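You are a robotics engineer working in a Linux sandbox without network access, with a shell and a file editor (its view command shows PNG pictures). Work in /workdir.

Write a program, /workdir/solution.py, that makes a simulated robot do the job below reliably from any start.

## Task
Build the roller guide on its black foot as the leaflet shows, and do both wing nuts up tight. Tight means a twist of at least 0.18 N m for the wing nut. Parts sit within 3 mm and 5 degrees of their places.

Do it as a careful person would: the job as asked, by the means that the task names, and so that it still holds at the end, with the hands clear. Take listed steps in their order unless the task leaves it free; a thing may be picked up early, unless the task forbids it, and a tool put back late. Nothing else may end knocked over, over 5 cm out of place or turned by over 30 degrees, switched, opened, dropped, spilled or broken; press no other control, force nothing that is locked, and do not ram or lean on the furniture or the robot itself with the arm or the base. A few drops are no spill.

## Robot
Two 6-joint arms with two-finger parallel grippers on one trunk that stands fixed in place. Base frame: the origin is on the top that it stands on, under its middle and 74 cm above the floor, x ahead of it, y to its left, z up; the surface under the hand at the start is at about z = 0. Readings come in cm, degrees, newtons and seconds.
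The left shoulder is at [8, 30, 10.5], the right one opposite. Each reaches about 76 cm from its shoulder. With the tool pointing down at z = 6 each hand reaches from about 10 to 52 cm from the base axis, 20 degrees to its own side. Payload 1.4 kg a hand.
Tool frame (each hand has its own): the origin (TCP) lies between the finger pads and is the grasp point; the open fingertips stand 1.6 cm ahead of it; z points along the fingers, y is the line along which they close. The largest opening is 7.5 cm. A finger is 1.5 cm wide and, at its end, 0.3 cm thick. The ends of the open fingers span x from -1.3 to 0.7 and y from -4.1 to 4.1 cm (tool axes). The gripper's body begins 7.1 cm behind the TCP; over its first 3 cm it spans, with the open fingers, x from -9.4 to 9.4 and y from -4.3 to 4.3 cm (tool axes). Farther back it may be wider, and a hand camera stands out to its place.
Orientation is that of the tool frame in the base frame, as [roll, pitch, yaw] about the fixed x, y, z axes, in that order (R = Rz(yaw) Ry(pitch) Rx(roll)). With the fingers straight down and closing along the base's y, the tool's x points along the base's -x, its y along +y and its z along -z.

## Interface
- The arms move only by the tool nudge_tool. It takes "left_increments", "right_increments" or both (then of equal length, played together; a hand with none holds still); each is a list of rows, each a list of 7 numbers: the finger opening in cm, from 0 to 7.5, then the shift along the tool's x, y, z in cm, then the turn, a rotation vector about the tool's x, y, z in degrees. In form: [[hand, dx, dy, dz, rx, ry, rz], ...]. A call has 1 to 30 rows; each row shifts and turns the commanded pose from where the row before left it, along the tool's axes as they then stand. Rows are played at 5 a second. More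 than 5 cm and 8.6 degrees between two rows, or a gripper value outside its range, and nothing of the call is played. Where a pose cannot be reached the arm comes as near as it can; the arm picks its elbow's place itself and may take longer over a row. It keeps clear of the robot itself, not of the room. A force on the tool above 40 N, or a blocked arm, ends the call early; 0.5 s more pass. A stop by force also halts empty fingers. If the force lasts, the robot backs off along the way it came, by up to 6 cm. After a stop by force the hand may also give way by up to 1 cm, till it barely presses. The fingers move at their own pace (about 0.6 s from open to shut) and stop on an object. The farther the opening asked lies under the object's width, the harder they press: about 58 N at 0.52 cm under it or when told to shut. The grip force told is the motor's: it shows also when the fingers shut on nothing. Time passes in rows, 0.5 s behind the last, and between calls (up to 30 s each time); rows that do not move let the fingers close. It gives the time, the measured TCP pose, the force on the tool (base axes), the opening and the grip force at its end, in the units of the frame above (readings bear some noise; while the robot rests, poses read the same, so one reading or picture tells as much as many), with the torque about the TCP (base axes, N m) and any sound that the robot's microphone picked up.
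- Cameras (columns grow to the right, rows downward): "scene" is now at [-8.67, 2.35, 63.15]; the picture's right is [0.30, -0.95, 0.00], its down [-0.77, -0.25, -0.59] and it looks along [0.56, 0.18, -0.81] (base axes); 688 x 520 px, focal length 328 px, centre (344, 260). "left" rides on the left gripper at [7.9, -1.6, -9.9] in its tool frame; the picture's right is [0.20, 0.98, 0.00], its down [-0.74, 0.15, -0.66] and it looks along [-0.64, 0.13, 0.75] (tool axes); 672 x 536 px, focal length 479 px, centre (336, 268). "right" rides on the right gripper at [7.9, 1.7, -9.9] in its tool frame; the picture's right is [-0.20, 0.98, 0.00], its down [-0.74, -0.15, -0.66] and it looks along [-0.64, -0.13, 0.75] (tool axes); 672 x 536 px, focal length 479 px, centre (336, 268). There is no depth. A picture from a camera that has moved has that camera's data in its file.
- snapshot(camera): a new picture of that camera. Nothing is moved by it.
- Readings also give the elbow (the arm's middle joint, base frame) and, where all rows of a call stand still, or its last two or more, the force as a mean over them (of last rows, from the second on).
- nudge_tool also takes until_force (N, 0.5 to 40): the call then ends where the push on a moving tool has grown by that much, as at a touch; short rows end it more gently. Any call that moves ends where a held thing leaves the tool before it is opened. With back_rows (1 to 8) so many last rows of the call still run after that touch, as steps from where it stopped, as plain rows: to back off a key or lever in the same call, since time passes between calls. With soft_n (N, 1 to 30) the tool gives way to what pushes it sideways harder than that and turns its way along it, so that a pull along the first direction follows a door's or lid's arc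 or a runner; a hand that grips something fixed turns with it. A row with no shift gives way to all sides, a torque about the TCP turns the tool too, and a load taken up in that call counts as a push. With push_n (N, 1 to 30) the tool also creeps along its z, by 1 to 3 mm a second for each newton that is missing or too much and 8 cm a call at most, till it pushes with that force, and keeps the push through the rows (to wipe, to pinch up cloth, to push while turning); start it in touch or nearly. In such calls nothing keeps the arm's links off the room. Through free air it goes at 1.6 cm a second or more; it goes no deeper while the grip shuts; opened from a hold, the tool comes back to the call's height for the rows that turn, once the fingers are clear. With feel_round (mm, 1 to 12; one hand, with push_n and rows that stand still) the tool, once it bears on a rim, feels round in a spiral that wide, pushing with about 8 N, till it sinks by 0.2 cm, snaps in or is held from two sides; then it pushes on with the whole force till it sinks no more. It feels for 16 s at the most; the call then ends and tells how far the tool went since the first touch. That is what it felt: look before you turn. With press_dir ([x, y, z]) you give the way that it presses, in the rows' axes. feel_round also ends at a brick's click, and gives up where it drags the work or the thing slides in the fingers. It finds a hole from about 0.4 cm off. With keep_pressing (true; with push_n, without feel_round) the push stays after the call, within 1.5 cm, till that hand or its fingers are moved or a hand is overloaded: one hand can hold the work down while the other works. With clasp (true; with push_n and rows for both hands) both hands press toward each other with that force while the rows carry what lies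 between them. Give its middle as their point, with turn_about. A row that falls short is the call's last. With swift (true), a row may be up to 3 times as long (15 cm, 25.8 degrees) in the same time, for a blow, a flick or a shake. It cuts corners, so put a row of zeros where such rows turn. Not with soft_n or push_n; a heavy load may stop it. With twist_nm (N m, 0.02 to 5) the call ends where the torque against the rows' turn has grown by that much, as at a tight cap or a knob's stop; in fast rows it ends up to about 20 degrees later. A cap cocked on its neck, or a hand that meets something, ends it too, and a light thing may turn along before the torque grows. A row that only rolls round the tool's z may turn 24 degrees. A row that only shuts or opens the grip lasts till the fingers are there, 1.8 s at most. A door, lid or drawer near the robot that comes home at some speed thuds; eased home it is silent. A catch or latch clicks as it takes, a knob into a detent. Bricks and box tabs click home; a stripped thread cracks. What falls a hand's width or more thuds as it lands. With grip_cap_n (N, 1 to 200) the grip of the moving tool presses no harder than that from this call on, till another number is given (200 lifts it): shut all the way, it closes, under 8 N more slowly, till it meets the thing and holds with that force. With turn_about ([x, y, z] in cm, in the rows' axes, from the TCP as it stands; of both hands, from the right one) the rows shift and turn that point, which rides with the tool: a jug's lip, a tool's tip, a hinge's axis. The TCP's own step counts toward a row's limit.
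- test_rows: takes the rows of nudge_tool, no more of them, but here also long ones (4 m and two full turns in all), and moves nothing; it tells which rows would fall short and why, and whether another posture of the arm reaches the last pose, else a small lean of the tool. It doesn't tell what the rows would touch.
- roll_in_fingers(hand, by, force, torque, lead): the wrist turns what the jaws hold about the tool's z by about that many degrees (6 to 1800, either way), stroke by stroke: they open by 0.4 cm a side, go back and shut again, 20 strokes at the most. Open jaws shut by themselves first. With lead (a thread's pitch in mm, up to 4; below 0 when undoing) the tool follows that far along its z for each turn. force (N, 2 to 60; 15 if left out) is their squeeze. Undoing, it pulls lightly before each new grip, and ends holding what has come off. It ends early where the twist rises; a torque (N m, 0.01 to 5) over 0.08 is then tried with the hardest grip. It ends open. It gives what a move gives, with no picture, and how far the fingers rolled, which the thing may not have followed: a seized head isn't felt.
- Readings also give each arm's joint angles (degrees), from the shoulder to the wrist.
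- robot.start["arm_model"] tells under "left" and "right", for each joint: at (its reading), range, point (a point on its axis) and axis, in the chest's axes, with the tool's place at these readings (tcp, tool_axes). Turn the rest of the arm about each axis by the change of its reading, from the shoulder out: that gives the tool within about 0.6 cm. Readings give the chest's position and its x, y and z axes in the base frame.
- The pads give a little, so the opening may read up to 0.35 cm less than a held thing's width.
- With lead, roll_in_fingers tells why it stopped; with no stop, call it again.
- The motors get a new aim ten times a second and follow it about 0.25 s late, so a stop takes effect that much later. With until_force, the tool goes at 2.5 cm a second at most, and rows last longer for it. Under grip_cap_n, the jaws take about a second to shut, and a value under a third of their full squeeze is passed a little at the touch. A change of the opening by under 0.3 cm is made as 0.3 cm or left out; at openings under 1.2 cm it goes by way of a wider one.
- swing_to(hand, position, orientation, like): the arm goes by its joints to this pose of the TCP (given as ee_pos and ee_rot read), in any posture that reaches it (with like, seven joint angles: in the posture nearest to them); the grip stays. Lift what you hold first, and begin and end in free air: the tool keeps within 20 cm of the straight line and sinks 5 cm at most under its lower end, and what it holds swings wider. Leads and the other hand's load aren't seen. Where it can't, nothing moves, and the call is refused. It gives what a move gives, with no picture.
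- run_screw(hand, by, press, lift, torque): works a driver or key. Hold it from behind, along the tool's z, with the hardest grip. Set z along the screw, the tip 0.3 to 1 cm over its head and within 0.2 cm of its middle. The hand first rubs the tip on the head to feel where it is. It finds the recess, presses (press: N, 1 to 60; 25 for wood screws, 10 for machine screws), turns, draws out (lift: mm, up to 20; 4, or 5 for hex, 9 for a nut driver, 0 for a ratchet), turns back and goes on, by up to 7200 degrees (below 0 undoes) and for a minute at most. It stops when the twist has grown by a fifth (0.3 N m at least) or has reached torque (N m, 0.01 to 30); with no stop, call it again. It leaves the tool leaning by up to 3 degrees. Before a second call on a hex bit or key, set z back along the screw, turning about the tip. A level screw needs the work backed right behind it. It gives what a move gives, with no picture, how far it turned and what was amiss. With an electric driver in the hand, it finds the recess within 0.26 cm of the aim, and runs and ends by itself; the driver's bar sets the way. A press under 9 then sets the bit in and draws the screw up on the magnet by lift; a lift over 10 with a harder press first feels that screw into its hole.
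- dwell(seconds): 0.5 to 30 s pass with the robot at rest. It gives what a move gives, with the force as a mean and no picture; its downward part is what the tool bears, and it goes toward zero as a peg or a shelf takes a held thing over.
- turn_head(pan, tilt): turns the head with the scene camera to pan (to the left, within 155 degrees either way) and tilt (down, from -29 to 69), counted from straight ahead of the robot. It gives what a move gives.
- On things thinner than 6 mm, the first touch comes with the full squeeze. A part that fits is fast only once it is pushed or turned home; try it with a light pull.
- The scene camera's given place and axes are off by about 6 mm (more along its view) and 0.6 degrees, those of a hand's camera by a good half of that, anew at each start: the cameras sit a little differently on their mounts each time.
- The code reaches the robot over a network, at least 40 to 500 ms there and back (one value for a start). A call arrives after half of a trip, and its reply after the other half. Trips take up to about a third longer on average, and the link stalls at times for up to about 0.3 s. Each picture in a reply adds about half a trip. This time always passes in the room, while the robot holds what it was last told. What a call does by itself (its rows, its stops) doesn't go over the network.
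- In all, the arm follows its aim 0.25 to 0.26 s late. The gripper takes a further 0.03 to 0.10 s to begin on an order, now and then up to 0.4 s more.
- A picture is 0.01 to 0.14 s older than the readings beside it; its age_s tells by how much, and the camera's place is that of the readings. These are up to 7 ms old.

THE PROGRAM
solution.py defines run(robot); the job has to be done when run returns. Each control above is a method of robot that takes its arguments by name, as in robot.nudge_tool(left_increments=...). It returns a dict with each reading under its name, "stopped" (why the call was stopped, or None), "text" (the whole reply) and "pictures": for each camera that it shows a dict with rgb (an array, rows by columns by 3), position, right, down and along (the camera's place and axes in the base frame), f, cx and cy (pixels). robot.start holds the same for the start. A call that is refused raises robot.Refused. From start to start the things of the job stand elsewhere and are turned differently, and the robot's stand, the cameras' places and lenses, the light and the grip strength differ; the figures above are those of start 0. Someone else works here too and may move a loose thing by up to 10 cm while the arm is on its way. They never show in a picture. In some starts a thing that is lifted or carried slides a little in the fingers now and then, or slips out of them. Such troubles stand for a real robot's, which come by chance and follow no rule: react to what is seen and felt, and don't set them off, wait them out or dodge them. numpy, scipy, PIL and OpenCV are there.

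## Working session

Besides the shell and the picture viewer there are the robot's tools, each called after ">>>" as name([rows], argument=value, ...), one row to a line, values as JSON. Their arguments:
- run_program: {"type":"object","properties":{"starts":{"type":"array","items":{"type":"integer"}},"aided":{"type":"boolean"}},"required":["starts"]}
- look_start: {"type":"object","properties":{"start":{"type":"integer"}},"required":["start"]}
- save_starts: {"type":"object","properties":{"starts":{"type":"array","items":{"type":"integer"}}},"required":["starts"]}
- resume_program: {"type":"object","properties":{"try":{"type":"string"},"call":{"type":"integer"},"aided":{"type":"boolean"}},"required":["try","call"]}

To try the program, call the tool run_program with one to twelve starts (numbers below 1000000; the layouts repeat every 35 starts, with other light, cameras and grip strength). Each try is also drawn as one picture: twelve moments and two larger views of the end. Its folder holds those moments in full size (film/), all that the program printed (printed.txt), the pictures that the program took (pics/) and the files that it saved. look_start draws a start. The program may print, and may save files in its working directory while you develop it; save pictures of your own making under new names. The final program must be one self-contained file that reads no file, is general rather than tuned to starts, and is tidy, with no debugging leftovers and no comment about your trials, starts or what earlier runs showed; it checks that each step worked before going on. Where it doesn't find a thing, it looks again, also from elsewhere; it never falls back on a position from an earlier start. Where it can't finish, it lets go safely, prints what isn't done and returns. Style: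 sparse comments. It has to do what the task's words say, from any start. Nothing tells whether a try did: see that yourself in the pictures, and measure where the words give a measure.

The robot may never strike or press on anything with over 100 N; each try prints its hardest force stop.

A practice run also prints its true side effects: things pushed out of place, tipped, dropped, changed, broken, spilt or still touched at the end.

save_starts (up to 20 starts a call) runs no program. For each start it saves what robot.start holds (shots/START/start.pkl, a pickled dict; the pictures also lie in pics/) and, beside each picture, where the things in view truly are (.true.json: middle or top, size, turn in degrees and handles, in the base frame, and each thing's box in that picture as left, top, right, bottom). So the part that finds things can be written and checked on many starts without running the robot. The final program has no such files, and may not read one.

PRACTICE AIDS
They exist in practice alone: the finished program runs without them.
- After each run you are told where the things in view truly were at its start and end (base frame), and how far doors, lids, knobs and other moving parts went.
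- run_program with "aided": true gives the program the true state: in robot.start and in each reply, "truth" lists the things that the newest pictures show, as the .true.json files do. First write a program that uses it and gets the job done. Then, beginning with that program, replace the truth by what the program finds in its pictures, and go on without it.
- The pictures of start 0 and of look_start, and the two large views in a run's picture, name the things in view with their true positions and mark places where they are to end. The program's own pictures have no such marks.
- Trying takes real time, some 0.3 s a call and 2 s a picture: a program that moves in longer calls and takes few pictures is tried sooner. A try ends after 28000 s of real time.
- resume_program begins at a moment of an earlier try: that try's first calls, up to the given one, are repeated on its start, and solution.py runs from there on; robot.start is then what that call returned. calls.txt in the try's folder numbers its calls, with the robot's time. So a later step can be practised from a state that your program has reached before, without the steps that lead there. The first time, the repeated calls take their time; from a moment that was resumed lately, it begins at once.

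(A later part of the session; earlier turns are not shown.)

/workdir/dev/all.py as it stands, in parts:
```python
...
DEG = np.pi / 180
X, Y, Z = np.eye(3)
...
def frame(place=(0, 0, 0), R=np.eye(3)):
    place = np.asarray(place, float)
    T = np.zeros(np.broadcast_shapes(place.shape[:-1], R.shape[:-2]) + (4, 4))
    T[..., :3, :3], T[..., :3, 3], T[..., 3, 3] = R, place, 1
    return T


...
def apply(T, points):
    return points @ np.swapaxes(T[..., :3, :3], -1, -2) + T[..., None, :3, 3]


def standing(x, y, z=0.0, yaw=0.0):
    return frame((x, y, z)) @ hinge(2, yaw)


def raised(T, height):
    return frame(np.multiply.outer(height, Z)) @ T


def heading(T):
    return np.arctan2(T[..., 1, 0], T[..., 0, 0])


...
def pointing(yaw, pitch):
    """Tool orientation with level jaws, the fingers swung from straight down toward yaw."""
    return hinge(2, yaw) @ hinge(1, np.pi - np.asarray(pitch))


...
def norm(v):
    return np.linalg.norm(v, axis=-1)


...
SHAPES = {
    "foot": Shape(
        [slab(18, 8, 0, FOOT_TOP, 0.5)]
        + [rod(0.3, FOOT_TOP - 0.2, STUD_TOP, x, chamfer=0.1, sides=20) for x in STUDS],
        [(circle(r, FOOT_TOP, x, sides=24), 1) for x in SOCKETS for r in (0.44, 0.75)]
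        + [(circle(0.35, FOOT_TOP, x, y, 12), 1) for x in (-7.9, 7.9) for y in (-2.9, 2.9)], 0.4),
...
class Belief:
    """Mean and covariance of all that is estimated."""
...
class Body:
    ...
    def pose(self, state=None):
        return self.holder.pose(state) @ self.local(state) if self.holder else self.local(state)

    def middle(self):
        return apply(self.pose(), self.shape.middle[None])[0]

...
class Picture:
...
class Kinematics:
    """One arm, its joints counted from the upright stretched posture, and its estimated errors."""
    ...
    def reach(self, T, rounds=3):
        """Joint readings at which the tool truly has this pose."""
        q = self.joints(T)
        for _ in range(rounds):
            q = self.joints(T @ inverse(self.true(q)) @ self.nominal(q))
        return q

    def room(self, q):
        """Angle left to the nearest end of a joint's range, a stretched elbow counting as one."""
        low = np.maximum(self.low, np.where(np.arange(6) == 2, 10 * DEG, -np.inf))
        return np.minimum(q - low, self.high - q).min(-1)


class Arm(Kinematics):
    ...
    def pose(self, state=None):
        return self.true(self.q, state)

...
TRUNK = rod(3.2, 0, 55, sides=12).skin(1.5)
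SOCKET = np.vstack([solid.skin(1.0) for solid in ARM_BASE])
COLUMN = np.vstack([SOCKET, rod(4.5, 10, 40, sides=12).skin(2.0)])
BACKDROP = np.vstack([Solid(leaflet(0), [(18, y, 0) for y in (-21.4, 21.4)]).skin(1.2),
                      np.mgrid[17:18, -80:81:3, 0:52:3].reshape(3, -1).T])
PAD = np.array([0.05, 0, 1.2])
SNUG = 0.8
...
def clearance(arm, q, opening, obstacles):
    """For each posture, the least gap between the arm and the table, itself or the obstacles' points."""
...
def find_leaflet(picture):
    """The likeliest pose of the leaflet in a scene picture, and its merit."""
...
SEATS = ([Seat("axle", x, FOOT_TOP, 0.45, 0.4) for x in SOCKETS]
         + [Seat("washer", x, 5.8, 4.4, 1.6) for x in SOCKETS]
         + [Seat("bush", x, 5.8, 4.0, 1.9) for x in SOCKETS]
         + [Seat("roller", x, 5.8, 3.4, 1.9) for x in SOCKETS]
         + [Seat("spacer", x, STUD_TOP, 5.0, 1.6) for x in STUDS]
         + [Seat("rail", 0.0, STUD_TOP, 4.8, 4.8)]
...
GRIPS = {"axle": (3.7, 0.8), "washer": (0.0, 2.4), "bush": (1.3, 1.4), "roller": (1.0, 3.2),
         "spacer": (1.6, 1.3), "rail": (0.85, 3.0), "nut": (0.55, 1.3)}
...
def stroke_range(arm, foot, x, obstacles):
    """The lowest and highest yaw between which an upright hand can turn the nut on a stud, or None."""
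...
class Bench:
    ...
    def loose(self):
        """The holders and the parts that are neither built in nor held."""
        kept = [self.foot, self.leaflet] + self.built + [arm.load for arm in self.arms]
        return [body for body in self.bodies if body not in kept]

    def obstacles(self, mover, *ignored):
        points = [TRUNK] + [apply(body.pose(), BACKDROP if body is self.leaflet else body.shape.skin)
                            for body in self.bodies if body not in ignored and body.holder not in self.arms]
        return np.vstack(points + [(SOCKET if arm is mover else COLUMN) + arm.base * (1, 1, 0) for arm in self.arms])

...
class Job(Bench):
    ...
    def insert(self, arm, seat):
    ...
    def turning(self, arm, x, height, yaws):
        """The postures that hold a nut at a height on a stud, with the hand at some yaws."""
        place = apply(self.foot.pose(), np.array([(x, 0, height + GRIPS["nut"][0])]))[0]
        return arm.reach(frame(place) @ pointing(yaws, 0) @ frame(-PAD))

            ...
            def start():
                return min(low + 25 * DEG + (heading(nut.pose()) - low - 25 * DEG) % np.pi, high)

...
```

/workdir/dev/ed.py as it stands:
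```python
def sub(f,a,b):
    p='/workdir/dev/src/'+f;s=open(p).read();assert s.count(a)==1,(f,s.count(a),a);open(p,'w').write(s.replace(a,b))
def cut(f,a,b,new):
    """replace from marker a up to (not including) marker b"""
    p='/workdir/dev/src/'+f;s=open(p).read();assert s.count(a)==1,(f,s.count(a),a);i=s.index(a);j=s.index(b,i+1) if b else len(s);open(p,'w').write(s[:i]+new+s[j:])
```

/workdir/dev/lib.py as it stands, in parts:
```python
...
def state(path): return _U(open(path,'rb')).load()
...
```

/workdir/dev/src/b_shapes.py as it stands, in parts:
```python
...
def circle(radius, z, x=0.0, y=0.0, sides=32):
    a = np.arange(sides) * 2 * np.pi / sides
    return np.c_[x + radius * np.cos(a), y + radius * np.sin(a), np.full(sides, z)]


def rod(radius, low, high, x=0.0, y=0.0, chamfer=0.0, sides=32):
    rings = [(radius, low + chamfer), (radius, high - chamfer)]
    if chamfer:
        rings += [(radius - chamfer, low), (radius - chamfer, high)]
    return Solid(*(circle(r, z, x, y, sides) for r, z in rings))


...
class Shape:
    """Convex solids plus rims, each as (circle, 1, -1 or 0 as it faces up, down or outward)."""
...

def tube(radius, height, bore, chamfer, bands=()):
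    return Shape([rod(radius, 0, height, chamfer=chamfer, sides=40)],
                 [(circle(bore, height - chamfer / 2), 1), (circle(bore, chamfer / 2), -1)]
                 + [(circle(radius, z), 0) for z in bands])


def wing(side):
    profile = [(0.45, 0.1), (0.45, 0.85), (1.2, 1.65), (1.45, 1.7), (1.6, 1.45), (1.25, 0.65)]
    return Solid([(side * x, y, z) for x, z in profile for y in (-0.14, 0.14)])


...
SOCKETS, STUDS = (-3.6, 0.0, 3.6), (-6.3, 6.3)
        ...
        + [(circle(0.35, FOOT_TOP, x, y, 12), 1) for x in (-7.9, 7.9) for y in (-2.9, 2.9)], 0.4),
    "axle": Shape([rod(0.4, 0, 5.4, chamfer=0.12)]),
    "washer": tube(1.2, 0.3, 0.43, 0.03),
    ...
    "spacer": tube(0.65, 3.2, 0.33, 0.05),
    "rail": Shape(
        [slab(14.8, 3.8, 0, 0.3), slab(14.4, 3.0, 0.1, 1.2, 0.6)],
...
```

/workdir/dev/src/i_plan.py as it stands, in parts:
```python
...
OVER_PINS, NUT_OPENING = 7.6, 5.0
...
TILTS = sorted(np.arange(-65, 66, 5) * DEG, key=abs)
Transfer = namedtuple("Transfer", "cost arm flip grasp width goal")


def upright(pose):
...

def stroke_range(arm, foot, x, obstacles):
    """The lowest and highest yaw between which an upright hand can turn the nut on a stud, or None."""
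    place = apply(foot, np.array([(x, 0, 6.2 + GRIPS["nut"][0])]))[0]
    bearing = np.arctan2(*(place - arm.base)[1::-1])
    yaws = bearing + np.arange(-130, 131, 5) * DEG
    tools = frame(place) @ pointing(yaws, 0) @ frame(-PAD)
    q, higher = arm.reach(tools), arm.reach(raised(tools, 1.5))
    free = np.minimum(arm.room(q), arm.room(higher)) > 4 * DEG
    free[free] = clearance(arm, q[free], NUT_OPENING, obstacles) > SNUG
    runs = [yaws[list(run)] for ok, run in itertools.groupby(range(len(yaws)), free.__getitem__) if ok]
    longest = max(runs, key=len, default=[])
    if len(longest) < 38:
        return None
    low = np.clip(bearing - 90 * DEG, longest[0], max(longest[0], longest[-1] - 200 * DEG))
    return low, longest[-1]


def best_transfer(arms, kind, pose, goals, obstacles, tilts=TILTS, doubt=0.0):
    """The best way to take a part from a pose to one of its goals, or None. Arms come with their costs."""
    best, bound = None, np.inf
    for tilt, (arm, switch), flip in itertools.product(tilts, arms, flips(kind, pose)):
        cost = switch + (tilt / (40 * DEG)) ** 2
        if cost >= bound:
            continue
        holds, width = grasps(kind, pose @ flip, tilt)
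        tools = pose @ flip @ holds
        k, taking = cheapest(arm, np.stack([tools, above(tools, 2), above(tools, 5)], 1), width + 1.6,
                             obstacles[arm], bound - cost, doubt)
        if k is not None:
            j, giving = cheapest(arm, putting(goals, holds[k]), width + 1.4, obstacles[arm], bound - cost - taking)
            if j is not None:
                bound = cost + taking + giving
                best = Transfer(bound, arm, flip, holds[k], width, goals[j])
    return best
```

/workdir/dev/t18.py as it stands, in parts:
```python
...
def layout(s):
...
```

```bash
cd /workdir/dev; python - <<'E'
from ed import *
cut('b_shapes.py','def tube(','def wing(','''def tube(radius, height, chamfer, bands=()):
    return Shape([rod(radius, 0, height, chamfer=chamfer, sides=40)], [(circle(radius, z), 0) for z in bands])


''')
cut('b_shapes.py','    "axle": Shape(','    "rail": Shape(','''    "axle": tube(0.4, 5.4, 0.1),
    "washer": tube(1.192, 0.3, 0.05),
    "bush": tube(0.7, 2.8, 0.08),
    "roller": tube(1.6, 2.6, 0.075, (0.3, 2.3)),
    "spacer": tube(0.65, 3.2, 0.04),
''')
E
cd ..; cat dev/t18.py; python - <<'E'
import sys; sys.path.insert(0,'dev')
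from lib import *
j=state('runs/021_start9/state1006.pkl')
print([(b.kind,b.middle().round(1).tolist()) for b in j.loose()], j.foot.pose()[:3,3], heading(j.foot.pose())/DEG)
seat=SEATS[-2]
for arm in j.arms:
    ob=j.obstacles(arm)
    for x in STUDS:
        print(arm.name,x,stroke_range(arm,j.foot.pose(),x,ob))
        place = apply(j.foot.pose(), np.array([(x, 0, 6.2 + GRIPS["nut"][0])]))[0]
        bearing = np.arctan2(*(place - arm.base)[1::-1]); yaws = bearing + np.arange(-130, 131, 20) * DEG
        tools = frame(place) @ pointing(yaws, 0) @ frame(-PAD); q=arm.reach(tools)
        print(norm((place-arm.base)[:2]),(arm.room(q)/DEG).round(0),(arm.room(arm.reach(raised(tools,1.5)))/DEG).round(0),clearance(arm,q,5,ob).round(2))
E
```

```text
from t4 import *
import time
NAMES={'guide foot':'foot','steel axle':'axle','thrust washer':'washer','bronze bush':'bush','guide roller':'roller','spacer':'spacer','top rail':'rail','wing nut':'nut'}
def layout(s):
    T=[]
    for t in truth(s):
        if t['name'] not in NAMES:continue
        k=NAMES[t['name']];P=standing(*t['centre'][:2],t['foot_top_z'][0],t['yaw']*DEG)
        if t['tilt']>30:P=P@postures(k)[-1][0]
        T.append((k,P))
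    ax=[P for k,P in T if k=='axle']
    if len(ax)==3:T.append(('stand',standing(*np.mean(ax,0)[:2,3],0,heading(ax[0]))))
    return T
if __name__=='__main__':
  for s in (map(int,sys.argv[1:]) if sys.argv[1:] else range(35)):
    st=start(s);B=Belief();arms=[Kinematics(st,h,B) for h in('left','right')];T=layout(s);L=find_leaflet(Picture(st['pictures']['scene']))[1]
    if not any(k=='foot' for k,P in T):print(s,'nofoot');continue
    foot=[P for k,P in T if k=='foot'][0];out=[];t=time.time()
    fixed=np.vstack([TRUNK,apply(L,BACKDROP)]+[np.vstack([x.skin(1.5) for x in ARM_BASE])+a.base*(1,1,0) for a in arms])
    for seat in SEATS:
        c=sorted([e for e in T if e[0]==seat.kind and len(e)==2],key=lambda e:norm(e[1][:3,3]-arms[0].base))
        if not c:T.append((seat.kind,foot@standing(seat.x,0,seat.rest),1));continue
        e=c[0];T=[x for x in T if x is not e];ob=np.vstack([fixed]+[apply(x[1],SHAPES[x[0]].skin) for x in T])
        if seat.kind=='nut':
            r=[stroke_range(a,foot,seat.x,ob) for a in arms];out.append('stroke'+''.join(a.name[0] for a,x in zip(arms,r) if x)+('!' if not any(r) else ''))
        tr=best_transfer([(arms[0],0),(arms[1],1)],seat.kind,e[1],seat_poses(foot,seat),ob,[0.] if seat.kind=='nut' else TILTS)
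        if tr is None:out.append(seat.kind+'?(%d,%d)'%tuple(e[1][:2,3]))
        elif tr.cost>2.5:out.append('%s:%s%.0f/%d'%(seat.kind,tr.arm.name[0],tr.cost,round(np.arccos(-tr.grasp[2,2])/DEG)))
        T.append((seat.kind,foot@standing(seat.x,0,seat.rest),1))
    print(s,'%.0fs'%(time.time()-t),*out,flush=True)
[('tray', [35.2, -15.8, 0.9]), ('stand', [42.6, 34.7, 1.1]), ('axle', [42.6, 34.7, 3.1]), ('board', [29.3, 31.4, 0.9]), ('washer', [32.3, 26.4, 1.8]), ('washer', [32.3, 31.4, 1.8]), ('washer', [32.3, 36.4, 1.8]), ('nut', [14.9, -9.9, 0.9]), ('nut', [40.2, -7.2, 0.9]), ('axle', [42.1, 39.2, 3.1]), ('axle', [43.0, 30.2, 3.1])] [27.902  2.848  0.029] 144.0943048031516
left -6.3 None
41.0211516582668 [ -3.  12.   9.   7.   4.   2.   1.   0.   2.   4.   6.   9.  10. -11.] [ -3.   8.   6.   3.   1.  -2.  -4.  -4.  -3.  -0.   3.   5.   8. -11.] [1.27 1.15 1.14 1.13 1.13 1.14 1.29 1.55 1.34 1.16 1.15 1.14 1.13 1.13]
left 6.3 (np.float64(-2.519846003185988), np.float64(1.0580789634023873))
28.875635918969902 [-2. 19. 19. 19. 18. 18. 17. 17. 18. 18. 19. 19. 14. -7.] [-2. 16. 16. 16. 15. 14. 14. 14. 14. 15. 15. 16. 14. -7.] [1.16 1.13 1.13 1.13 1.14 1.15 1.18 1.55 1.42 1.31 1.13 1.13 1.13 1.14]
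right -6.3 None
39.7416016601591 [-8. 13. 14. 12. 10.  8.  8.  8.  8. 10. 12. 14. 16. -5.] [-8. 12. 11.  9.  7.  5.  4.  4.  5.  7.  9. 11. 12. -5.] [1.13 1.27 1.46 1.41 1.2  1.15 1.14 1.13 1.13 1.14 1.27 1.49 1.47 1.3 ]
right 6.3 None
40.214080567039986 [-8. 13. 13. 11.  9.  7.  7.  7.  7.  9. 11. 13. 15. -5.] [-8. 12. 10.  8.  6.  4.  3.  3.  4.  6.  8. 10. 12. -5.] [1.17 1.54 1.43 1.31 1.13 1.13 1.13 1.14 1.15 1.15 1.54 1.43 1.17 1.13]
```

```bash
cd /workdir; cat dev/t4.py | head -12; python - <<'E'
import sys; sys.path.insert(0,'dev')
from t18 import *
out=[]
for s in range(35):
    T=layout(s); f=[P for k,P in T if k=='foot']
    if not f: print(s,'nofoot'); continue
    st=apply(f[0],np.array([(x,0,0) for x in STUDS]))
    out.append('%d:'%s+' '.join('%.0f/%.0f'%(norm(p[:2]-(6,30)),norm(p[:2]-(6,-30))) for p in st))
print(' | '.join(out))
st=start(0);B=Belief();a=Kinematics(st,'left',B)
for tilt in (0,5,10,15,20,25,30):
    row=[]
    for r in (14,17,20,38,40,42,44,46,48,50):
        yaws=np.arange(-130,131,5)*DEG
        tools=frame((6+r,30,6.75))@pointing(yaws,tilt*DEG)@frame(-PAD)
        rm=np.minimum(a.room(a.reach(tools)),a.room(a.reach(raised(tools,1.0))))/DEG
        row.append(max(rm[i:i+38].min() for i in range(len(rm)-37)))
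    print(tilt,np.round(row))
E
```

```text
from lib import *
def truth(s):
    out={}
    for f in sorted(glob.glob(f'shots/{s}/pics/*.true.json')):
        for t in json.load(open(f))['things']: out[(t['name'],tuple(t['centre']))]=t
    return list(out.values())
if __name__=='__main__':
  for s in range(35):
    T=truth(s);f=[t for t in T if t['name']=='guide foot']
    if not f: print(s,'nofoot');continue
    f=f[0];c=np.array(f['centre'][:2]);u=np.array([np.cos(f['yaw']*DEG),np.sin(f['yaw']*DEG)])
    ax=[norm(np.array(t['centre'][:2])-(6,30)) for t in T if t['name']=='steel axle']
0:39/70 32/57 | 1:26/69 31/61 | 2:40/48 35/59 | 3:20/46 27/34 | 4:30/63 18/57 | 5:27/45 24/57 | 6:31/51 25/61 | 7:31/51 26/62 | 8:41/65 28/61 | 9:41/39 29/40 | 10:25/48 25/38 | 11:29/41 17/48 | 12:39/36 32/48 | 13:38/64 26/58 | 14:17/47 25/54 | 15:35/69 24/61 | 16:33/34 23/46 | 17:15/47 27/35 | 18:31/41 21/51 | 19:30/58 20/51 | 20:30/46 21/43 | 21:19/48 13/60 | 22:19/46 30/49 | 23:22/53 34/59 | 24:33/53 27/63 | 25:29/51 40/58 | 26:27/35 23/46 | 27:35/33 44/39 | 28:41/63 52/61 | 29:37/49 32/39 | 30:29/50 40/56 | 31:41/42 31/50 | 32:26/69 36/68 | 33:28/61 39/59 | 34:26/56 33/45
0 [ 13.  16.  19.  10.   6.   1. -12. -14. -14. -13.]
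5 [ 12.  16.  18.  15.  13.  10.   5.  -6. -13. -14.]
10 [ 11.  15.  17.  14.  12.   9.   5.  -0. -10. -14.]
15 [ 10.  13.  16.  13.  10.   7.   4.  -2. -16. -15.]
20 [  8.  12.  14.  11.   9.   6.   2.  -4. -17. -16.]
25 [  6.  10.  12.   9.   7.   4.  -0.  -6. -18. -17.]
30 [  1.   4.   7.   7.   5.   1.  -3.  -9. -20. -19.]
```

```bash
cd /workdir/dev; python - <<'E'
from ed import *
cut('i_plan.py','def stroke_range(','def best_transfer(','''def turning(arm, foot, x, height, yaws, tilt):
    """The postures that hold a nut at a height on a stud, with the hand at some yaws."""
    place = apply(foot, np.array([(x, 0, height + GRIPS["nut"][0])]))[0]
    return arm.reach(frame(place) @ pointing(yaws, tilt) @ frame(-PAD))


def plan_stroke(arm, foot, x, obstacles):
    """The tilt with which a hand can give the nut on a stud half a turn, and its least and greatest yaw."""
    stud = apply(foot, x * X[None])[0] - arm.base
    bearing = np.arctan2(stud[1], stud[0])
    yaws, best = bearing + np.arange(-130, 131, 5) * DEG, None
    for tilt in np.array([0, 6, -6, 12, -12]) * DEG if norm(stud[:2]) < 48 else ():
        q, higher = (turning(arm, foot, x, height, yaws, tilt) for height in (6.2, 7.4))
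        ease = np.minimum(arm.room(q), arm.room(higher)) / (8 * DEG)
        ease[ease > 0] = np.minimum(ease[ease > 0], 0.4 + 2 * (clearance(arm, q[ease > 0], NUT_OPENING, obstacles) - SNUG))
        windows = np.lib.stride_tricks.sliding_window_view(ease, 38).min(1).clip(max=0.8)
        k = np.argmax(windows - 0.02 * np.abs(yaws[:len(windows)] + np.pi / 2 - bearing))
        if windows[k] > (best.ease + 0.1 if best else 0.4):
            spare = np.argmin(np.r_[ease[k:], 0] > 0.3) - 1
            best = Stroke(windows[k], tilt, yaws[k], yaws[k + spare])
        if best and best.ease > 0.7:
            break
    return best


''')
sub('i_plan.py','''Transfer = namedtuple("Transfer", "cost arm flip grasp width goal")
''','''Transfer = namedtuple("Transfer", "cost arm flip grasp width goal")
Stroke = namedtuple("Stroke", "ease tilt low high")
''')
E
cd ..; cat > dev/t27.py <<'E'
import sys; sys.path.insert(0,'dev')
from t18 import *
for s in (map(int,sys.argv[1:]) if sys.argv[1:] else range(35)):
    st=start(s);B=Belief();arms=[Kinematics(st,h,B) for h in('left','right')];T=layout(s);L=find_leaflet(Picture(st['pictures']['scene']))[1]
    foot=[P for k,P in T if k=='foot'][0];out=[];t=time.time()
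    built=[apply(foot@standing(x.x,0,x.rest),SHAPES[x.kind].skin) for x in SEATS[:-2]]+[apply(foot,SHAPES['foot'].skin)]
    for x in STUDS:
        o=[]
        for a in arms:
            ob=np.vstack(built+[apply(foot@standing(-x,0,6),SHAPES['nut'].skin),TRUNK,apply(L,BACKDROP)]+[(SOCKET if b is a else COLUMN)+b.base*(1,1,0) for b in arms])
            r=plan_stroke(a,foot,x,ob)
            if r:o.append('%s%.0f(%.1f)'%(a.name[0],r.tilt/DEG,r.ease))
        out.append('/'.join(o) or 'NONE')
    print(s,*out,end=' | ',flush=True)
E
time python dev/t27.py
```

```text
0 l0(0.8) l0(0.8) | 1 l0(0.8) l0(0.8) | 2 l6(0.8) l0(0.8) | 3 l0(0.8) NONE | 4 l0(0.8) l0(0.8) | 5 l0(0.8)/r6(0.4) l0(0.8) | 6 l0(0.8) l0(0.8) | 7 l0(0.8) l0(0.8) | 8 l6(0.8) l0(0.8) | 9 l6(0.8)/r0(0.8) l0(0.8)/r0(0.7) | 10 l0(0.8) l0(0.8)/r0(0.7) | 11 l0(0.8)/r6(0.8) l6(0.8) | 12 l0(0.8)/r0(0.8) l0(0.8) | 13 l0(0.8) l0(0.8) | 14 l0(0.8) l0(0.8) | 15 l0(0.8) l0(0.8) | 16 l0(0.8)/r0(0.8) l0(0.8) | 17 l-6(0.8) NONE | 18 l0(0.8)/r6(0.8) l0(0.8) | 19 l0(0.8) l0(0.8) | 20 l0(0.8) l0(0.8)/r6(0.8) | 21 l0(0.8) NONE | 22 l0(0.8) l0(0.8) | 23 l0(0.8) l0(0.8) | 24 l0(0.8) l0(0.8) | 25 l0(0.8) l6(0.8) | 26 NONE l0(0.8) | 27 l0(0.8)/r0(0.8) l6(0.6)/r0(0.8) | 28 l6(0.8) NONE | 29 l0(0.8) l0(0.8)/r0(0.8) | 30 l0(0.8) l6(0.8) | 31 l6(0.8)/r6(0.8) l0(0.8) | 32 l0(0.8) l0(0.8) | 33 l0(0.8) l0(0.8) | 34 l0(0.8) l0(0.8) | 
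real	0m26.557s
user	0m25.815s
sys	0m1.138s
```

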